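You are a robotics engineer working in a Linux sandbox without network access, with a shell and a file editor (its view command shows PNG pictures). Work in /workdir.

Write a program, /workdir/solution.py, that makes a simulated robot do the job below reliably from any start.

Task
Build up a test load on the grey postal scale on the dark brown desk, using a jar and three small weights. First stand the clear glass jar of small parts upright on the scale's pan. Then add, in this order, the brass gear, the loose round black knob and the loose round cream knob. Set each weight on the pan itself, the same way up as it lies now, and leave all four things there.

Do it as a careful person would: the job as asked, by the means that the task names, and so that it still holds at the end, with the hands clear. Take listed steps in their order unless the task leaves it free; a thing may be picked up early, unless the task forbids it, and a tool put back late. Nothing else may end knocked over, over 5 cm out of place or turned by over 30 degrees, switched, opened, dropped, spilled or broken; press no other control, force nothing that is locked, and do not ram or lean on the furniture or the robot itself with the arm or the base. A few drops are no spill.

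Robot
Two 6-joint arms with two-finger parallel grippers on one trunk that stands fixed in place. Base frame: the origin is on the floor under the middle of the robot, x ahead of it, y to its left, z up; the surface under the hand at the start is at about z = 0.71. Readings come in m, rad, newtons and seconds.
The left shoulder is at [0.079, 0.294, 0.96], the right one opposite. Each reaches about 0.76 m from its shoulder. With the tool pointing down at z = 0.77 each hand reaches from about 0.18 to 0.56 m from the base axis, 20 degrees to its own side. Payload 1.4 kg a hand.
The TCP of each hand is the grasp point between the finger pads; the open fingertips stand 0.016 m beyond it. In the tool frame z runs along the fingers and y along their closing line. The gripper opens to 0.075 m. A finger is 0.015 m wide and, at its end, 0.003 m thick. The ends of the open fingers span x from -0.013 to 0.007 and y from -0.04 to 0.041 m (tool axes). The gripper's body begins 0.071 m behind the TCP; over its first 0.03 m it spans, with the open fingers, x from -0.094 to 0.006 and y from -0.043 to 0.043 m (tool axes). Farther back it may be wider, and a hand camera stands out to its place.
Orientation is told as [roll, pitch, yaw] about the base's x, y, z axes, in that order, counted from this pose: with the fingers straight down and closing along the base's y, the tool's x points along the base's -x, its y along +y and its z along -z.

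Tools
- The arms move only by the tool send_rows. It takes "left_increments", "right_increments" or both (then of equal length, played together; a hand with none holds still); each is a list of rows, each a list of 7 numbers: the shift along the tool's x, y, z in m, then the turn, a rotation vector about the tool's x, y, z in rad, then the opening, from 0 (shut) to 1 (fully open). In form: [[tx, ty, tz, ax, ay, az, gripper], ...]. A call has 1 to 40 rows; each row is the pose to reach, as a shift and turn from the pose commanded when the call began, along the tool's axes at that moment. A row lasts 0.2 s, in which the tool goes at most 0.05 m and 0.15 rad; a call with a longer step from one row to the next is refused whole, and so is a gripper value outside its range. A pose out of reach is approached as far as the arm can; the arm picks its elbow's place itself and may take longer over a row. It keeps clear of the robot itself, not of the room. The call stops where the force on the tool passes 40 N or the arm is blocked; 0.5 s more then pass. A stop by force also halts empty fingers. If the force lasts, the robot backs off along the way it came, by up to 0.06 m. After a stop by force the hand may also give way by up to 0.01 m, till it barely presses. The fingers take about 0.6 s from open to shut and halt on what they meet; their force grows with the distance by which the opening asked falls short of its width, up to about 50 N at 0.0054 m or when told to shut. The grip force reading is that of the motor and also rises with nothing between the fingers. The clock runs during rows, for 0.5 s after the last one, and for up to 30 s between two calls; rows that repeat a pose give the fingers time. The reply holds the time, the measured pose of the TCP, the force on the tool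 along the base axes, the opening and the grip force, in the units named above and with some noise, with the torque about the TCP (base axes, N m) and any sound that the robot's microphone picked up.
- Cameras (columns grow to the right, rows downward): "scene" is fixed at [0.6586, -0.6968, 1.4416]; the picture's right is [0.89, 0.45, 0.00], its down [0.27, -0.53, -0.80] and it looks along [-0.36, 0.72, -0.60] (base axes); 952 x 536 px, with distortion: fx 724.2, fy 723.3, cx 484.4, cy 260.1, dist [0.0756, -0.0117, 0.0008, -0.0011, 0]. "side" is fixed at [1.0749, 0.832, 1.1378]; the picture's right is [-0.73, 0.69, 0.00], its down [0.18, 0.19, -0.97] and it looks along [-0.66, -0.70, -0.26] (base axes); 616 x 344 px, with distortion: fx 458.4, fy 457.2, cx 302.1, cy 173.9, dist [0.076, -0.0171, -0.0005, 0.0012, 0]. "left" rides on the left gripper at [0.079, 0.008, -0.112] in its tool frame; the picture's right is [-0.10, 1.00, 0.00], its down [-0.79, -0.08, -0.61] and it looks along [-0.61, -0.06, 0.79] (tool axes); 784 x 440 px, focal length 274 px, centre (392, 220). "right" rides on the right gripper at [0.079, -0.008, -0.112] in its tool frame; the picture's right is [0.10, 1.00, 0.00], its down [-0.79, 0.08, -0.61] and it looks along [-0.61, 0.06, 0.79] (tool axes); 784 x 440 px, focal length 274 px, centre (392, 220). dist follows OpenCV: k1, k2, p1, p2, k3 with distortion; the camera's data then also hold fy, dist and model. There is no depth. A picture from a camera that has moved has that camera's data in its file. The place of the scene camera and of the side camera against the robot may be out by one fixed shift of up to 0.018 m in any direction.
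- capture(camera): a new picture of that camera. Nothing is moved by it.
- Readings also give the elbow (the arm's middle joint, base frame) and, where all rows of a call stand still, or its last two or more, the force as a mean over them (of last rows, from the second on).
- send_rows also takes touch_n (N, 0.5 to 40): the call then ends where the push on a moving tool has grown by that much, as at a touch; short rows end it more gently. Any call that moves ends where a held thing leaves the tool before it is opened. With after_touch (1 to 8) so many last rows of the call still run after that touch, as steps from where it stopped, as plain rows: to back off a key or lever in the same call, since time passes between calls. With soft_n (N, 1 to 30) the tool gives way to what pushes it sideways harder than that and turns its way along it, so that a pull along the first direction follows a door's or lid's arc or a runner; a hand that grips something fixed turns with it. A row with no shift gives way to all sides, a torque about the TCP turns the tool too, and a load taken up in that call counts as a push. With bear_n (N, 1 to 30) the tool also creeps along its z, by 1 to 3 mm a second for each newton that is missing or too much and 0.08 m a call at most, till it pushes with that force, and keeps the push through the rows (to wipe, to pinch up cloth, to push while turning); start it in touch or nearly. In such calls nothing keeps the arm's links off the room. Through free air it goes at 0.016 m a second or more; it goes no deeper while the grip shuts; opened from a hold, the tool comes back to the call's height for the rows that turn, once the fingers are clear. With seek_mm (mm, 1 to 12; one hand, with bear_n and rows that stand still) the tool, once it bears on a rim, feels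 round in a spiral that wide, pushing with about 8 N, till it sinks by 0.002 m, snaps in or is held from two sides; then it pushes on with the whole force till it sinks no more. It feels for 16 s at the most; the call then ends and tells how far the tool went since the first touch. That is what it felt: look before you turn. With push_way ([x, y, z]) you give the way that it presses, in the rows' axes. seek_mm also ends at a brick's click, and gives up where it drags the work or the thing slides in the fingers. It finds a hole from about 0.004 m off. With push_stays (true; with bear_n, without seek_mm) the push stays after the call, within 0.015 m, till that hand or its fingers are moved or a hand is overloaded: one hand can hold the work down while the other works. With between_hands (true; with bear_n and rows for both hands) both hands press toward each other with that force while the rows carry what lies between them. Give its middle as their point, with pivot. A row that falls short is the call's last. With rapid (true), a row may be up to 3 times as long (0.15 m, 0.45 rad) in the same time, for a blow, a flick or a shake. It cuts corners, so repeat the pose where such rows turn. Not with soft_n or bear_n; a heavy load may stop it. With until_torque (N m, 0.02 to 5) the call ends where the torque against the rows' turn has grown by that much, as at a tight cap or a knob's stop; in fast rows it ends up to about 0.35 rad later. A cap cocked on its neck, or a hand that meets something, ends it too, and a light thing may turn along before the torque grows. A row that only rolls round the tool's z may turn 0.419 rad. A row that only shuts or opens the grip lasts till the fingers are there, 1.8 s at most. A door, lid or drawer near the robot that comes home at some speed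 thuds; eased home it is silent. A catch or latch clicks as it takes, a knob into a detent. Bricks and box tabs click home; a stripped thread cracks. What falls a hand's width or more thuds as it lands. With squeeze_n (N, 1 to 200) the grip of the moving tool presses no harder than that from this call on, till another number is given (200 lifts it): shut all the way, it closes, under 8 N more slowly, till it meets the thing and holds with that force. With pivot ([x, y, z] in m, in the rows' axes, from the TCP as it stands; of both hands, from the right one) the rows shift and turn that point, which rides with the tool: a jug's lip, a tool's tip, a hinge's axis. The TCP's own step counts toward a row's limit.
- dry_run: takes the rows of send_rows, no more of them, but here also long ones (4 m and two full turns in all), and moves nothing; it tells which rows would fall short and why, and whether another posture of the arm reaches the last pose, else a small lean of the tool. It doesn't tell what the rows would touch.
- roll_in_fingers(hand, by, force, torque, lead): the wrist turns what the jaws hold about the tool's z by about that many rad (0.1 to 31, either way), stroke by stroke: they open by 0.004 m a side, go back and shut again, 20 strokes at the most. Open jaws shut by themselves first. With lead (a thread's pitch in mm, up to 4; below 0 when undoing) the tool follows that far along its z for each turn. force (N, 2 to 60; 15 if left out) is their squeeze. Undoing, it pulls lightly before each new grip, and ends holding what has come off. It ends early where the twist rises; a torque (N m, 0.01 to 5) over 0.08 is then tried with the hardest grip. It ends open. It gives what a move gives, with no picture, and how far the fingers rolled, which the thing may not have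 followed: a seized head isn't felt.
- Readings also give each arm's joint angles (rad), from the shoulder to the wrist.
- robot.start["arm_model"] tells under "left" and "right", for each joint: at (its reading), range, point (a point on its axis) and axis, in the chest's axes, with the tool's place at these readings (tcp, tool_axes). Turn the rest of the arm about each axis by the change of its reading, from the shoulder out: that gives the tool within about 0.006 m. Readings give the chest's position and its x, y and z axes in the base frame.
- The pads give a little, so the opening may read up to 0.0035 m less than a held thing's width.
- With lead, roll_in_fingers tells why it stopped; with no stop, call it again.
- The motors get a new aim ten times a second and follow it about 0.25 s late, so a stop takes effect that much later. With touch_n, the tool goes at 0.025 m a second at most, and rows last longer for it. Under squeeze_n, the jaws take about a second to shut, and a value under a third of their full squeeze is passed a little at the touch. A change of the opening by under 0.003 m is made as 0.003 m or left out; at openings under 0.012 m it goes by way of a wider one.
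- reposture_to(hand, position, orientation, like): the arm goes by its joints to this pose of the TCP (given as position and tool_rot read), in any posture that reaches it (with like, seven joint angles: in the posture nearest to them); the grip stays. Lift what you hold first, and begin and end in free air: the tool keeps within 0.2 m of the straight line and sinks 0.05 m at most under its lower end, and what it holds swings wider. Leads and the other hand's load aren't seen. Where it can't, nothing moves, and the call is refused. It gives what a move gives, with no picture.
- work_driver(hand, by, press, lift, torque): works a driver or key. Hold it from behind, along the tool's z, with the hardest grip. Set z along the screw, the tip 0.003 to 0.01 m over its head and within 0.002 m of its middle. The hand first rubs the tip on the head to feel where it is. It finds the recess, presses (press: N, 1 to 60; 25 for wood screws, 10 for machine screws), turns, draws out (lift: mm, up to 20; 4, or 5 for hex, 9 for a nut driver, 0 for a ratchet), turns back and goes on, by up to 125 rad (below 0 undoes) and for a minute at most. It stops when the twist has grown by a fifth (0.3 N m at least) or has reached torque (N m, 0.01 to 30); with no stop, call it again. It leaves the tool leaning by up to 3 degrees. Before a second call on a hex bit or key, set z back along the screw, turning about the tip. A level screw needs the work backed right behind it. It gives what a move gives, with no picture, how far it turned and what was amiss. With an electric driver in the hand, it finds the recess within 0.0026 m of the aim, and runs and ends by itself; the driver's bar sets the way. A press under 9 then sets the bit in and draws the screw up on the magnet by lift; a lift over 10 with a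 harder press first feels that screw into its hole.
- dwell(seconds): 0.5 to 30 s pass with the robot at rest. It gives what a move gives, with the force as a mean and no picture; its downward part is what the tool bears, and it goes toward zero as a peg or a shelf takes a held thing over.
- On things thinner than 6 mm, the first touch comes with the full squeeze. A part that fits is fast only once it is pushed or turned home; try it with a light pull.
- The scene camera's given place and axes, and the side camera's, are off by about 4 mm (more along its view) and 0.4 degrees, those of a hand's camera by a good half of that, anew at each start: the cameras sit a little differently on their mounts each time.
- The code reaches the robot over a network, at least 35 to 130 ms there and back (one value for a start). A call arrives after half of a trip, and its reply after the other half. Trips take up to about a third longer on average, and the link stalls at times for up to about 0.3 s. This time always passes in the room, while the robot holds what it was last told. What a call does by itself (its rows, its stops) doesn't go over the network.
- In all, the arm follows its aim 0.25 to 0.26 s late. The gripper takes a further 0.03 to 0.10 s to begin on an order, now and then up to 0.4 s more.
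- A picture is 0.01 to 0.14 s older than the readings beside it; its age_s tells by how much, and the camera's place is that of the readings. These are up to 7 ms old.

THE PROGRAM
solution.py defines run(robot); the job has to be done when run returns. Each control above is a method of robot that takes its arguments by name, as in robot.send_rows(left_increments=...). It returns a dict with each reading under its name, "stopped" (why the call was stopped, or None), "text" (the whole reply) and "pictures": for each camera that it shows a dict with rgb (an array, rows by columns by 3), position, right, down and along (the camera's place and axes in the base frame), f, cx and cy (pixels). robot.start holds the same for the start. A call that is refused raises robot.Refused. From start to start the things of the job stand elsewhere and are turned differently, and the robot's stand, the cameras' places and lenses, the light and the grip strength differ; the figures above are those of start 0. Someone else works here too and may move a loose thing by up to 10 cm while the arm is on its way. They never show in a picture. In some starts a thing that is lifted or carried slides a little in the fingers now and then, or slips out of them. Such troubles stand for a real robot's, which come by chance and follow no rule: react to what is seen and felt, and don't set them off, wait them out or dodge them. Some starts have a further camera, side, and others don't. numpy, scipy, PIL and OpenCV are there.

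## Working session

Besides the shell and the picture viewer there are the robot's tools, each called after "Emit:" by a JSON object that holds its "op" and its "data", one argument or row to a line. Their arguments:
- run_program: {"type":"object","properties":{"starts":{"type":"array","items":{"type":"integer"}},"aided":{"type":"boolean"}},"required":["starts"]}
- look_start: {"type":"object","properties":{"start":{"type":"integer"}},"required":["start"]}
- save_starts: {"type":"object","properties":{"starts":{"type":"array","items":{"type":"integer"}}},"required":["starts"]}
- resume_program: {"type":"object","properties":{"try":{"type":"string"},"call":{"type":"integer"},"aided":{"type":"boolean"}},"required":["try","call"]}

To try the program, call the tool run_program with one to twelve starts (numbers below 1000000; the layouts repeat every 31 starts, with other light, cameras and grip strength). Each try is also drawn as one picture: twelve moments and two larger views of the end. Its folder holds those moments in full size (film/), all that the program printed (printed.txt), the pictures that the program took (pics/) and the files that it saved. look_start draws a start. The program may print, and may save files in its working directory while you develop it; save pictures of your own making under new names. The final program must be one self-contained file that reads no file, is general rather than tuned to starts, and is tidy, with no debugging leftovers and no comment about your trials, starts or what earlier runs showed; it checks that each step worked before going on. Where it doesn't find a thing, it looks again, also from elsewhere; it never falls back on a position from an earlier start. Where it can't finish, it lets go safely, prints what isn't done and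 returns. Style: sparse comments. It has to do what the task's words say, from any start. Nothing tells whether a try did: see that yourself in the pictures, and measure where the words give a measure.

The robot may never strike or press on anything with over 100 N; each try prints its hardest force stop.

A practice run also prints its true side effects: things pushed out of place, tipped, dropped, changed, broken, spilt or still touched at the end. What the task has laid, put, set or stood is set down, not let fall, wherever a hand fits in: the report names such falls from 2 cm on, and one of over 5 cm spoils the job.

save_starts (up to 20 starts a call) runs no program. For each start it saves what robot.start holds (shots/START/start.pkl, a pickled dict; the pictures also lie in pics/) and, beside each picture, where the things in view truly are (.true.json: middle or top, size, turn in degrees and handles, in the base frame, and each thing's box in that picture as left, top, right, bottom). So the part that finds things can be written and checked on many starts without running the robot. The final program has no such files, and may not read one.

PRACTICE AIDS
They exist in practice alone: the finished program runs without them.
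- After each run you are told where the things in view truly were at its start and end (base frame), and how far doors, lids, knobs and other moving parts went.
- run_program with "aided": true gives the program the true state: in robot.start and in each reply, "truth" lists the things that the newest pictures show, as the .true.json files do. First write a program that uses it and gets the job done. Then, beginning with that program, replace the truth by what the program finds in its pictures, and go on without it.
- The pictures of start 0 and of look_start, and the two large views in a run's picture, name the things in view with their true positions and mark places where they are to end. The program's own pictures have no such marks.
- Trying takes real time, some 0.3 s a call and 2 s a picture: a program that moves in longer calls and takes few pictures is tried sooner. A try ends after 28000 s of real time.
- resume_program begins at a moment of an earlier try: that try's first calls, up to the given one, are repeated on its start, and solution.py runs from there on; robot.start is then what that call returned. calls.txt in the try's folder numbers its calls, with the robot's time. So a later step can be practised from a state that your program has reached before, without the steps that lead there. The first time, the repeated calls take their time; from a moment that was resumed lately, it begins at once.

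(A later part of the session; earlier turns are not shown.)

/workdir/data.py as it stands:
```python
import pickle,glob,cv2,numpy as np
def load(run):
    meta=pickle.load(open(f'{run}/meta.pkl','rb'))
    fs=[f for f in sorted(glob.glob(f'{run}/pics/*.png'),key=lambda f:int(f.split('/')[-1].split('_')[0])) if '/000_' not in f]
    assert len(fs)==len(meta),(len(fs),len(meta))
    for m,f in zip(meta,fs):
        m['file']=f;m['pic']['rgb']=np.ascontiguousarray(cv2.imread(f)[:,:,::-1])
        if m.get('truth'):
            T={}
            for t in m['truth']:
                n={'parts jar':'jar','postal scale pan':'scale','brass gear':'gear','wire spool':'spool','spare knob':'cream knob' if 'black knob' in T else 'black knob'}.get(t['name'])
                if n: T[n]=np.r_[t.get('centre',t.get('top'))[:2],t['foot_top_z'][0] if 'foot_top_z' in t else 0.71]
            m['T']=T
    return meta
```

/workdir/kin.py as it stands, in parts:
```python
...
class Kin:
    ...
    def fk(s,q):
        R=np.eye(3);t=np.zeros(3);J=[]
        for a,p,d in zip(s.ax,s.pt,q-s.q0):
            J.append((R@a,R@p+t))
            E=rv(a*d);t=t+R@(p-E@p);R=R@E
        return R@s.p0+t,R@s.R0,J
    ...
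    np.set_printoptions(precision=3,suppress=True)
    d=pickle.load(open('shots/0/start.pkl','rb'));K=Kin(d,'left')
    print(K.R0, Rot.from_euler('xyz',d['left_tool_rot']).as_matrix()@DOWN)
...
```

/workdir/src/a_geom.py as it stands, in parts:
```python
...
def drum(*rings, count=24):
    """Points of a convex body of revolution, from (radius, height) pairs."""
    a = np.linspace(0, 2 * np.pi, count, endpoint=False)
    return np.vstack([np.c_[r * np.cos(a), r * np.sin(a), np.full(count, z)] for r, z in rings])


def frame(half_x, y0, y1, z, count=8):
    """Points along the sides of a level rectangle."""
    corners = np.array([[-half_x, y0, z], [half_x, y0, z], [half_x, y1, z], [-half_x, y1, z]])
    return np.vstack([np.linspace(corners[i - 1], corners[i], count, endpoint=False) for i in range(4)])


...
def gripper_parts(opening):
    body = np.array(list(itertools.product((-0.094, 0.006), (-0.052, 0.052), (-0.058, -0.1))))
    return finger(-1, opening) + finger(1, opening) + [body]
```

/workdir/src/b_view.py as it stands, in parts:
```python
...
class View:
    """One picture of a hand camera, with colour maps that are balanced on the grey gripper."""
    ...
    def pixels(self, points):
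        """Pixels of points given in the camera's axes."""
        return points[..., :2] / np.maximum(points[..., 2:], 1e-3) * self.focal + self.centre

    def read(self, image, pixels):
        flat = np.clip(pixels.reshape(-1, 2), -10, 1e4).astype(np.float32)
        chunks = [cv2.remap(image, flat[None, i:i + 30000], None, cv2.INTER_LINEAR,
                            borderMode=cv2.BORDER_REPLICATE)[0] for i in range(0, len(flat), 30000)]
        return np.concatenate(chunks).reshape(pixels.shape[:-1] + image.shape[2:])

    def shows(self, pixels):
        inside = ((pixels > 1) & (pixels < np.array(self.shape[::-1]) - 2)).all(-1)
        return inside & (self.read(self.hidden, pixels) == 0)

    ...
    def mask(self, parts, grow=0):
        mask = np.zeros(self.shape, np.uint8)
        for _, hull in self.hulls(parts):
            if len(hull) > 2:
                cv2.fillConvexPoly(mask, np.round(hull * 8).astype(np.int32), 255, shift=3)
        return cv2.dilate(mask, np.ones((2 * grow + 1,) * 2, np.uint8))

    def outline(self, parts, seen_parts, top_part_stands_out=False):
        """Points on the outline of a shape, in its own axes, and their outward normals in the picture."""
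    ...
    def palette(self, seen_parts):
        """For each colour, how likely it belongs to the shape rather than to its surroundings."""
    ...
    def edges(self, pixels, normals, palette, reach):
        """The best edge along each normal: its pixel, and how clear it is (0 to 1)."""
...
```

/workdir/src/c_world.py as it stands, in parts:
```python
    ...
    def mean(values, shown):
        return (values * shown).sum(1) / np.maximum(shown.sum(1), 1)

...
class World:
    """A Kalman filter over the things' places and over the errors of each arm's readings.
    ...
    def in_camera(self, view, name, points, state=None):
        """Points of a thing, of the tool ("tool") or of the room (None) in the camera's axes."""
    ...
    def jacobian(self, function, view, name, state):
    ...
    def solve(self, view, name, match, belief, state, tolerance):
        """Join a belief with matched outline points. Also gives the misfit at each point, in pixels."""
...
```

View /workdir/v/a.jpg

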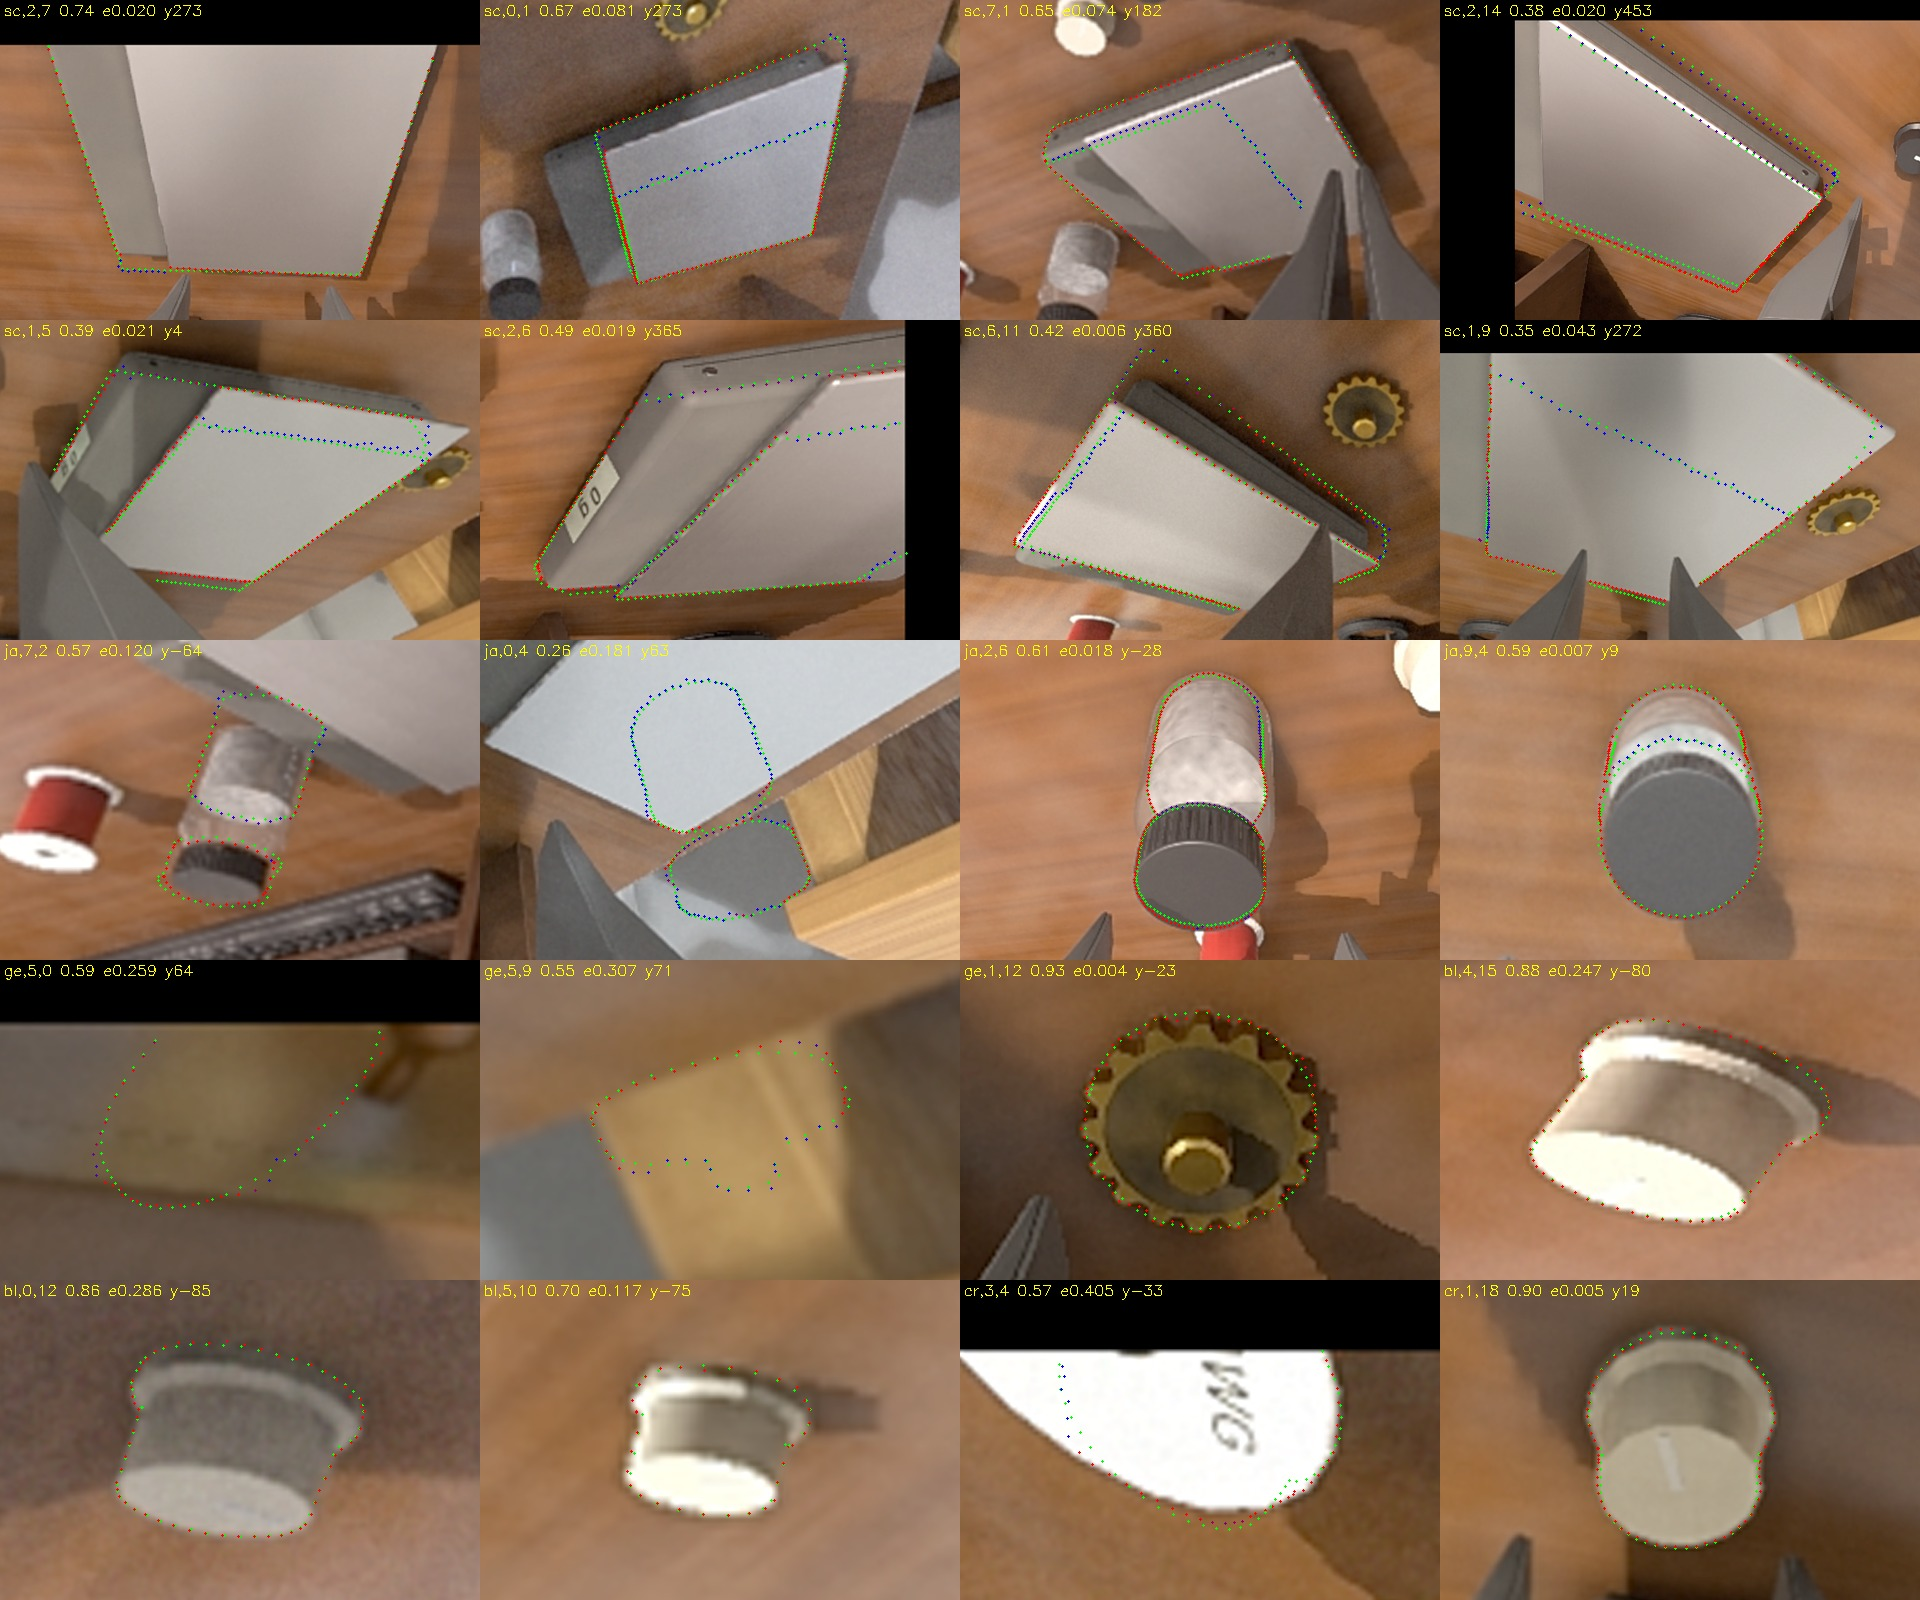

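```bash
cd /workdir; cat > t_true.py <<'E'
exec(''.join(open(f'src/{f}.py').read() for f in('a_geom','b_view','c_world')))
import pickle,sys
from data import load
from scipy.optimize import least_squares
np.set_printoptions(precision=1,suppress=True,linewidth=200)
R=pickle.load(open('rec1.pkl','rb'))+pickle.load(open('rec2.pkl','rb'));W=World();out=[]
for s in range(10):
    run=f'runs/004_start{s}';M=load(run)
    for i,m in enumerate(M):
        rs=[r for r in R if r['run']==run and r['i']==i and r['good'] and r['merit']>0.7 and r['n']!='scale']
        if len(rs)<3:continue
        v=View(m['side'],m['pic'],m['p'],m['R'],m['w']);st=rs[-1]['state'].copy();sl=W.slot[v.side][:6]
        for r in rs: st[W.slot[r['n']]]=np.r_[r['T'],r['bstate'][W.slot[r['n']][3]]]
        st[W.slot['scale']]=np.r_[m['T']['scale'],0]
        def f(x):
            st[sl]=x
            return np.concatenate([((v.pixels(W.in_camera(v,r['n'],r['match'][0],st))-r['match'][2])*r['match'][1]).sum(1)*r['match'][3] for r in rs])
        o=least_squares(f,st[sl],loss='soft_l1',x_scale=[.01]*3+[.002]*3);f(o.x)
        out.append((run,i,st.copy(),len(rs)))
        if s in(1,6,7) and len(rs)>=4: print(s,i,v.side,len(rs),np.degrees(o.x[:3]),o.x[3:]*1000,'rms %.2f'%np.sqrt(np.mean(o.fun**2)),m['p']*100)
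pickle.dump(out,open('true.pkl','wb'))
c=[]
for run,i,st,n in out:
    if n<4 or i<4:continue
    m=load(run)[i];v=View(m['side'],m['pic'],m['p'],m['R'],m['w']);U=v.pixels(W.in_camera(v,'scale',np.vstack(PARTS['scale']),st))
    v.hidden=v.mask([W.in_camera(v,'tool',p,st) for p in gripper_parts(v.opening)])
    c.append((v.shows(U).mean()**3*np.ptp(U,axis=0).sum(),run,i,st))
c.sort(key=lambda x:-x[0]);ims=[]
for _,run,i,st in c[:6]:
    m=load(run)[i];v=View(m['side'],m['pic'],m['p'],m['R'],m['w']);U=v.pixels(W.in_camera(v,'scale',np.vstack(PARTS['scale']),st))
    cc=(U.min(0)+U.max(0))/2;w=max(np.ptp(U,axis=0)*[1,1.5])*1.05;k=640/w
    A=np.array([[k,0,320-k*cc[0]],[0,k,210-k*cc[1]]]);im=cv2.warpAffine(m['pic']['rgb'][:,:,::-1].copy(),A,(640,420),flags=cv2.INTER_CUBIC);im=(255*(im/255.)**0.6).astype(np.uint8)
    for ring,col in zip(U.reshape(-1,32,2),[(0,255,0),(0,255,255),(255,0,0),None,(0,0,255)]):
        if col: cv2.polylines(im,[(ring*k+A[:,2]).round().astype(np.int32)],True,col,1)
    ims.append(im)
cv2.imwrite('v/a.jpg',np.vstack([np.hstack(ims[:3]),np.hstack(ims[3:])]),[cv2.IMWRITE_JPEG_QUALITY,92])
E
python3 t_true.py
```

```text
1 0 right 4 [ 1.4 -0.9  2.5] [-8.4  2.9  6.7] rms 0.70 [ 26.  -40.1  99.9]
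1 1 left 5 [-2.7  5.3 -1.6] [ 6.5 22.4 -3.5] rms 0.94 [25.8  0.2 99.8]
1 2 left 5 [ 0.9  6.3 -2.4] [ 0.9 11.8 -7.3] rms 1.87 [ 26.2  20.  100. ]
1 3 right 5 [ 1.1 -0.4  2.3] [ 1.1 -1.4  1.2] rms 0.76 [ 25.7 -15.1  99.8]
1 4 right 5 [1.1 0.  2.5] [ 0.2 -0.6  1.3] rms 1.07 [ 33.7 -27.   91. ]
1 5 right 4 [1.1 0.1 2.5] [ 0.6 -0.7  1.6] rms 1.06 [ 34.1 -26.9  88.3]
1 16 right 4 [ 1.3 -1.1  2.6] [-1.7 -2.4 -0.9] rms 0.55 [ 32.5 -13.6  88. ]
6 1 left 5 [-1.1  1.6  1.9] [ 4.8  8.5 -2.2] rms 0.72 [25.8  0.3 99.6]
6 2 left 5 [-0.3  1.3  1.7] [ 0.7  4.2 -3.3] rms 0.74 [ 26.2  20.1 100.1]
6 3 right 5 [ 1.8  1.9 -2.1] [ 7.2 -6.  -1.5] rms 0.69 [ 25.8 -15.1 100. ]
6 16 right 4 [ 1.1  2.4 -1.8] [ 3.5 -5.7 -0.4] rms 0.90 [ 29.9 -19.4  88.1]
7 0 right 5 [-2.  -0.7  2.7] [-6.5  2.1 -3.8] rms 0.58 [ 26.1 -40.3 100. ]
7 1 left 5 [-1.1 -1.3  0.9] [-10.9  -1.9  -2. ] rms 0.61 [26.2 -0.  99.7]
7 2 left 4 [ 0.5 -0.6  0.8] [-2.7 -0.6 -4. ] rms 0.52 [ 26.3  20.1 100.1]
7 3 right 4 [0.5 0.2 1.8] [-9.7 -2.9 -3.6] rms 0.48 [ 26.  -15.3 100. ]
7 16 right 4 [-0.4  1.1  2.1] [-2.5 -2.9 -0.8] rms 0.79 [ 33.1 -19.5  88.1]
7 17 right 4 [-0.1  1.7  2.1] [-0.3 -2.2 -0.1] rms 1.04 [ 33.4 -19.4  80.6]
7 18 right 4 [-0.2  1.7  2.2] [-0.4 -3.3  0.8] rms 1.08 [ 32.6 -19.6  77.1]
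```

View /workdir/v/a.jpg

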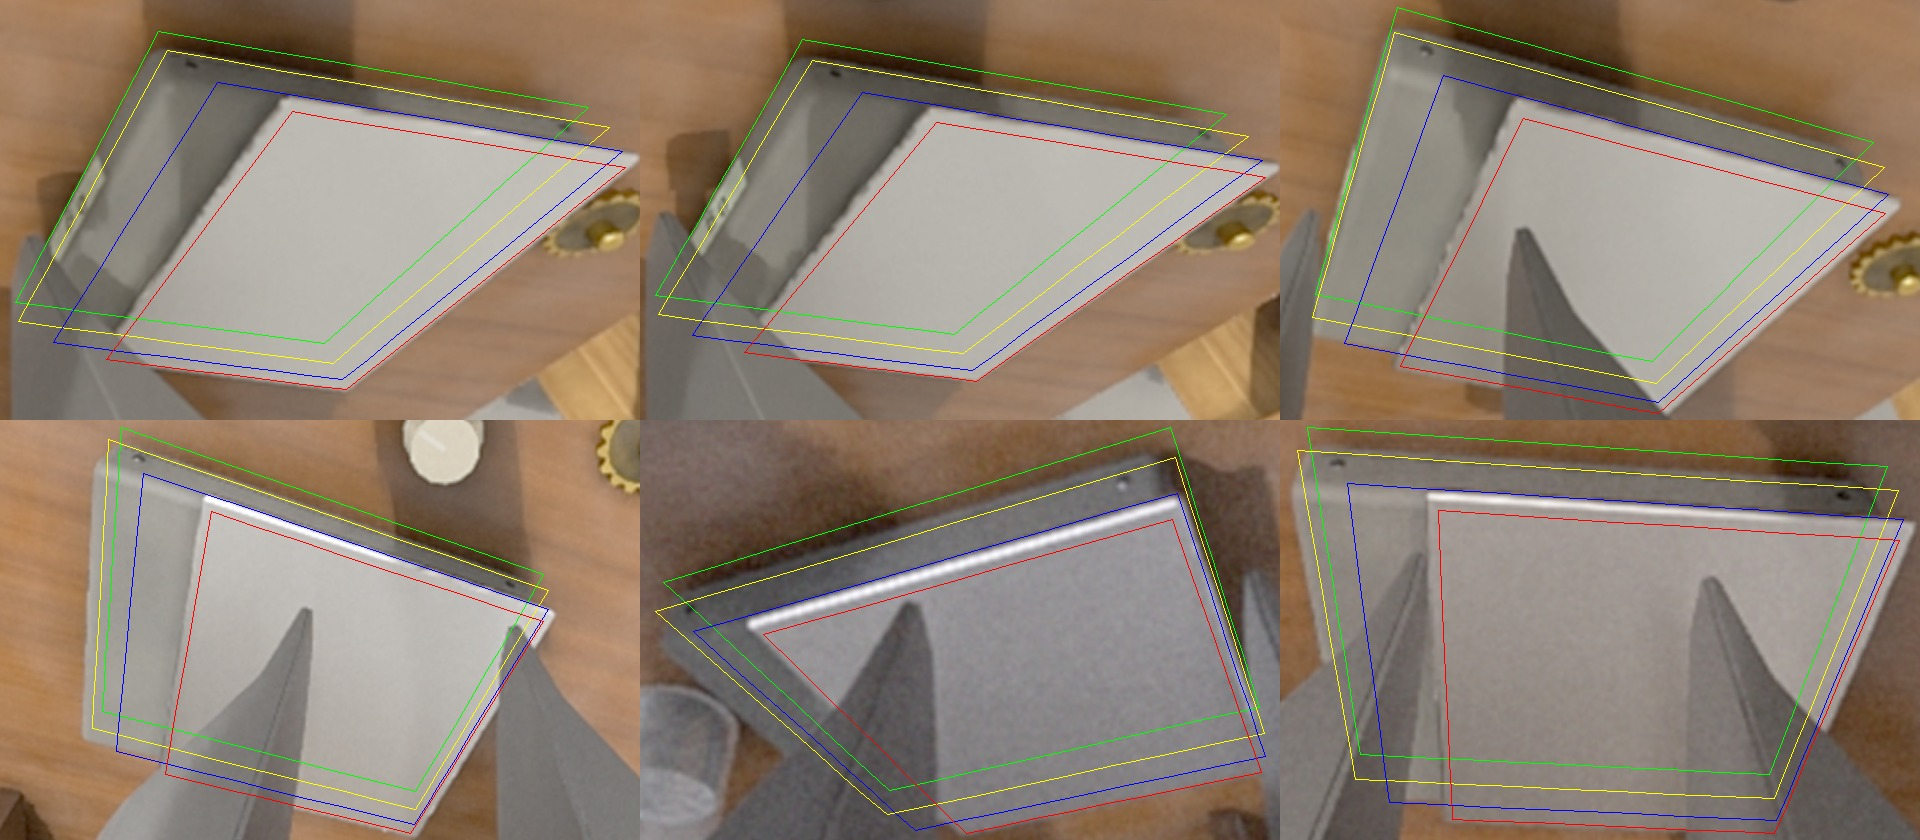

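```bash
cd /workdir; cat > t_cal.py <<'E'
exec(''.join(open(f'src/{f}.py').read() for f in('a_geom','b_view','c_world')))
import pickle,sys
from data import load
np.set_printoptions(precision=1,suppress=True,linewidth=200)
D=dict(bx=80,by0=125,by1=68,bz0=4,bz1=26,px=90,py=80,pz=38,jr=25,jz0=3,jz1=50,lr=23,lz=84,gr=20.5,gz=6,sr=17,sz=3.5,kr0=14.5,kr1=13.5,wr=20,fr=26,cx=0,cy=0)
K=list(D);x=np.array([D[k] for k in K],float);x0=x.copy()
def mk(x):
    d={k:v/1000 for k,v in zip(K,x)};globals().update(d)
    kn=[drum((sr,0),(sr,sz),(kr0,0.006)),drum((kr0,0.006),(kr1,0.022))]
    return {'scale':[np.vstack([frame(bx-.002,-by0+.002,by1-.002,bz0),frame(bx,-by0,by1,bz0+.003),frame(bx,-by0,by1,bz1),frame(bx-.004,-by0+.004,by1-.004,bz1+.004)]),np.vstack([frame(px,-py,py,pz),frame(px,-py,py,0.0405)])],
     'jar':[drum((jr,jz0),(jr,jz1)),drum((lr,lz),(lr,0.1))],'gear':[drum((gr,0),(gr,gz)),drum((.005,gz),(.005,.018))],'black knob':kn,'cream knob':kn,
     'spool':[drum((fr,0),(fr,.002)),drum((wr,.002),(wr,.048)),drum((fr,.048),(fr,.05))]}
W=World();V=[];cache={}
for run,i,st,n in pickle.load(open('true.pkl','rb')):
    if run not in cache: cache={run:load(run)}
    m=cache[run][i];v=View(m['side'],m['pic'],m['p'],m['R'],m['w']);v.hidden=v.mask([W.in_camera(v,'tool',p,st) for p in gripper_parts(v.opening)],3);v.maps=None
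    for n in m['T']: st[W.slot[n]]=np.r_[m['T'][n],0]
    V.append([v,st,list(m['T']),run,i,m['q']])
print(len(V))
for it,reach in enumerate((6,5,4,3,3,2,2)):
    P=mk(x);dP=[mk(x+e) for e in np.eye(len(x))];H=np.eye(len(x))/9;g=(x-x0)/9;Q={}
    for v,st,names,*_ in V:
        v.centre=np.array([391.5,219.5])+x[-2:]
        A=[];B=[];r=[];w=[];sl=W.slot[v.side][:6]
        for n in names:
            seen=[W.in_camera(v,n,p,st) for p in P[n]]
            big=[np.hstack([p]+[(d[n][k]-p)*1e-4 for d in dP]) for k,p in enumerate(P[n])]
            z=np.zeros;np.zeros=lambda s,*a,**k:z((0,big[0].shape[1]) if s==(0,3) else s,*a,**k)
            X,N=v.outline(big,seen,n in('scale','jar'));np.zeros=z
            if len(X)<15:continue
            f=lambda X,st:(v.pixels(W.in_camera(v,n,X,st))*N).sum(1)
            U,c=v.edges(v.pixels(W.in_camera(v,n,X[:,:3],st)),N,v.palette(seen),reach);f0=f(X[:,:3],st);e=f0-(U*N).sum(1)
            Q.setdefault(n,[]).append(np.mean(c*np.exp(-.5*(e/1.5)**2)))
            A.append(W.jacobian(lambda s:f(X[:,:3],s),v,None,st)[1][:,sl]);b=np.array([f(X[:,:3]+1e4*X[:,3+3*k:6+3*k],st)-f0 for k in range(len(x))]).T;b[:,-2:]=N;B.append(b)
            r.append(e);w.append(c/(1+(e/(reach/2))**2)**2*20/len(e))
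        A,B,r,w=map(np.concatenate,(A,B,r,w));Ai=np.linalg.inv(A.T@(A*w[:,None])+np.eye(6)*100);AB=A.T@(B*w[:,None]);Ar=A.T@(w*r)
        H+=B.T@(B*w[:,None])-AB.T@Ai@AB;g+=B.T@(w*r)-AB.T@Ai@Ar;v.upd=(Ai,AB,Ar)
    dx=-np.linalg.solve(H,g);x+=dx
    for v,st,*_ in V: Ai,AB,Ar=v.upd;st[W.slot[v.side][:6]]-=Ai@(Ar+AB@dx)
print(dict(zip(K,x.round(1).tolist())),{n:np.percentile(q,[25,50,75]).round(2).tolist() for n,q in Q.items()})
from kin import Kin
KK={s:Kin(pickle.load(open('shots/0/start.pkl','rb')),s) for s in('left','right')}
for v,st,_,run,i,q in sorted(V,key=lambda a:(a[3],a[0].side,a[4])):
    q=np.array(q)[[0,1,3,4,5,6]];a,b,J=KK[v.side].fk(q);M=np.array([np.r_[np.cross(x,a-o),x] for x,o in J]).T;e=st[W.slot[v.side]]
    if run[-1] in'1279':print(run[-1],i,v.side[0],np.degrees(e[:3]),e[3:6]*1000,'dq',np.degrees(np.linalg.solve(M,np.r_[e[3:6],v.rotation@e[:3]])))
E
OMP_NUM_THREADS=1 python3 t_cal.py
```

```text
82
{'bx': 83.9, 'by0': 124.3, 'by1': 71.5, 'bz0': 4.6, 'bz1': 31.2, 'px': 88.7, 'py': 79.4, 'pz': 37.5, 'jr': 25.6, 'jz0': 0.4, 'jz1': 43.7, 'lr': 23.4, 'lz': 80.8, 'gr': 21.7, 'gz': 5.6, 'sr': 16.9, 'sz': 4.7, 'kr0': 14.3, 'kr1': 14.1, 'wr': 21.6, 'fr': 26.4, 'cx': 0.1, 'cy': -0.5} {'jar': [0.86, 0.92, 0.96], 'scale': [0.75, 0.79, 0.82], 'gear': [0.94, 0.97, 0.98], 'cream knob': [0.97, 0.98, 0.98], 'spool': [0.99, 0.99, 0.99], 'black knob': [0.96, 0.98, 0.99]}
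1 1 l [-2.8  5.4 -1.5] [ 6.6 22.2 -3.8] dq [-3.7  1.9 -2.   5.5 -2.1 -1.1]
1 2 l [ 0.2  5.7 -2.1] [-2.8 10.  -5.8] dq [-3.5  3.5 -1.9  3.8 -2.3 -0.8]
1 0 r [0.6 0.3 2.8] [-1.8  0.8  0.8] dq [-0.  -0.2 -0.   0.3  0.6  2.7]
1 3 r [ 1.2 -0.5  2.5] [-0.2 -0.7  0.2] dq [ 0.4 -0.3  0.2  0.2  1.4  2.9]
1 4 r [1.  0.1 2.6] [-0.8 -1.   1.1] dq [-0.  -0.2 -0.1  0.3  1.   2.6]
1 5 r [ 1.  -0.   2.7] [-0.8 -1.1  1.2] dq [-0.1 -0.3  0.1  0.2  0.9  2.6]
1 6 r [0.8 0.5 3. ] [-2.6 -6.   5. ] dq [-1.2 -0.9 -0.4  1.8  0.5  1.8]
1 16 r [ 1.2 -0.3  2.6] [ 0.1 -2.2  0.6] dq [-0.  -0.3  0.2  0.2  1.3  2.6]
1 17 r [ 1.2 -0.4  2.5] [-0.6 -2.2  1.1] dq [ 0.1 -0.6  0.5  0.1  1.3  2.5]
1 18 r [ 1.2 -0.4  2.6] [ 0.4 -3.1  1.4] dq [-0.2 -0.6  0.5  0.1  1.2  2.4]
2 1 l [-0.9  2.8 -2.2] [-2.7 10.7 -3. ] dq [-1.3 -0.1  0.6  2.  -1.3  1.4]
2 2 l [ 0.8  2.2 -2.3] [-7.   4.5  0.4] dq [-1.6  0.  -0.4  2.4 -1.7  0.9]
2 0 r [0.  2.8 1.4] [-1.7  5.3 -1.8] dq [ 1.9  1.4 -0.9  1.7  1.9  2.8]
2 3 r [3.  1.3 0.6] [ 1.1 -6.2 -2.9] dq [-0.   1.6 -0.8  1.8  2.1  0.9]
7 1 l [-0.5 -0.2  0.8] [-4.8 -0.6 -0.8] dq [ 1.  -0.2  0.4  0.2  0.8  0.2]
7 2 l [-0.  -0.5  1. ] [-4.7 -0.1  2.3] dq [ 0.9 -1.3  0.4  0.4  0.5 -0.2]
7 0 r [-1.9  0.4  2.6] [-1.2  2.9 -1.1] dq [-1.1  0.9 -0.5  1.1 -1.8  1.4]
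7 3 r [0.3 1.4 1.9] [-3.9 -2.8 -1.5] dq [-0.5  0.1  0.1  1.2 -0.4  1.6]
7 12 r [-2.   2.9  2.1] [ 0.4 -8.8  0.5] dq [-2.7  0.4 -1.8  4.2 -3.  -0.4]
7 13 r [-1.2  0.6  1.9] [-2.7 -8.5 -0.5] dq [-2.  -1.   1.5 -0.2 -1.5 -0. ]
7 14 r [-0.8  1.6  2.2] [-0.2 -6.   1.5] dq [-1.7  0.3 -0.7  1.8 -1.3  0.6]
7 15 r [-0.9  2.5  2.3] [ 0.6 -6.4  1.2] dq [-2.   1.  -1.8  3.  -1.5  0.4]
7 16 r [-0.4  1.4  2.1] [-2.3 -3.2  0.1] dq [-1.2  0.2 -0.2  1.1 -1.   1. ]
7 17 r [-0.4  1.6  2.1] [-1.3 -2.9  0.9] dq [-1.2  0.4 -0.8  1.7 -1.1  0.9]
7 18 r [-0.4  1.7  2.1] [-1.1 -3.7  1.4] dq [-1.4  0.3 -0.9  2.  -1.1  0.8]
9 1 l [-1.2  1.3  3.2] [ 1.2  5.3 -4.1] dq [-0.3  1.1 -0.6  1.2  0.  -3.1]
9 2 l [-0.1  1.1  3. ] [-1.9  3.6 -0.4] dq [-0.1  0.4 -0.3  1.  -0.1 -3. ]
9 10 l [-0.7  1.5  3. ] [ 2.6  7.7 -2.1] dq [-0.7  1.  -1.2  1.8 -0.2 -3.5]
9 11 l [-0.5  1.4  3.3] [ 1.7  7.6 -2.2] dq [-0.6  0.7 -0.9  1.7 -0.2 -3.7]
9 0 r [-2.2  2.9 -0.6] [-0.6  8.  -0.7] dq [ 1.5  2.3 -1.9  3.  -0.2  0.2]
9 3 r [ 1.7  3.7 -1.6] [-2.3 -7.1 -1.5] dq [-0.9  2.5 -2.1  3.6 -0.3 -2. ]
9 4 r [-1.2  3.2 -1.2] [-0.   2.6  3.8] dq [ 0.2  2.8 -3.9  4.4 -0.8 -1. ]
9 5 r [-1.2  3.3 -1.1] [-0.4  2.2  4.2] dq [ 0.1  2.7 -4.   4.8 -0.7 -1. ]
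9 6 r [-1.2  3.4 -1.2] [-0.4  2.6  4.4] dq [ 0.2  2.5 -3.9  4.9 -0.8 -1. ]
9 13 r [-0.2  3.9 -1.1] [  1.4 -14.5  -2.1] dq [-1.8  1.7 -2.   4.2 -0.6 -2.9]
9 14 r [-0.2  3.9 -1.1] [  1.9 -15.5  -1.8] dq [-2.   1.5 -2.1  4.5 -0.7 -3. ]
9 16 r [ 0.9  3.8 -1.2] [  1.2 -11.4  -0. ] dq [-1.4  2.7 -4.1  5.2 -0.6 -2.5]
9 17 r [ 1.   3.8 -1.2] [  0.8 -12.3   0.4] dq [-1.5  2.3 -3.9  5.5 -0.5 -2.5]
9 18 r [ 0.8  4.  -1.1] [  1.1 -13.4   0.4] dq [-1.7  2.2 -3.8  5.7 -0.8 -2.7]
```

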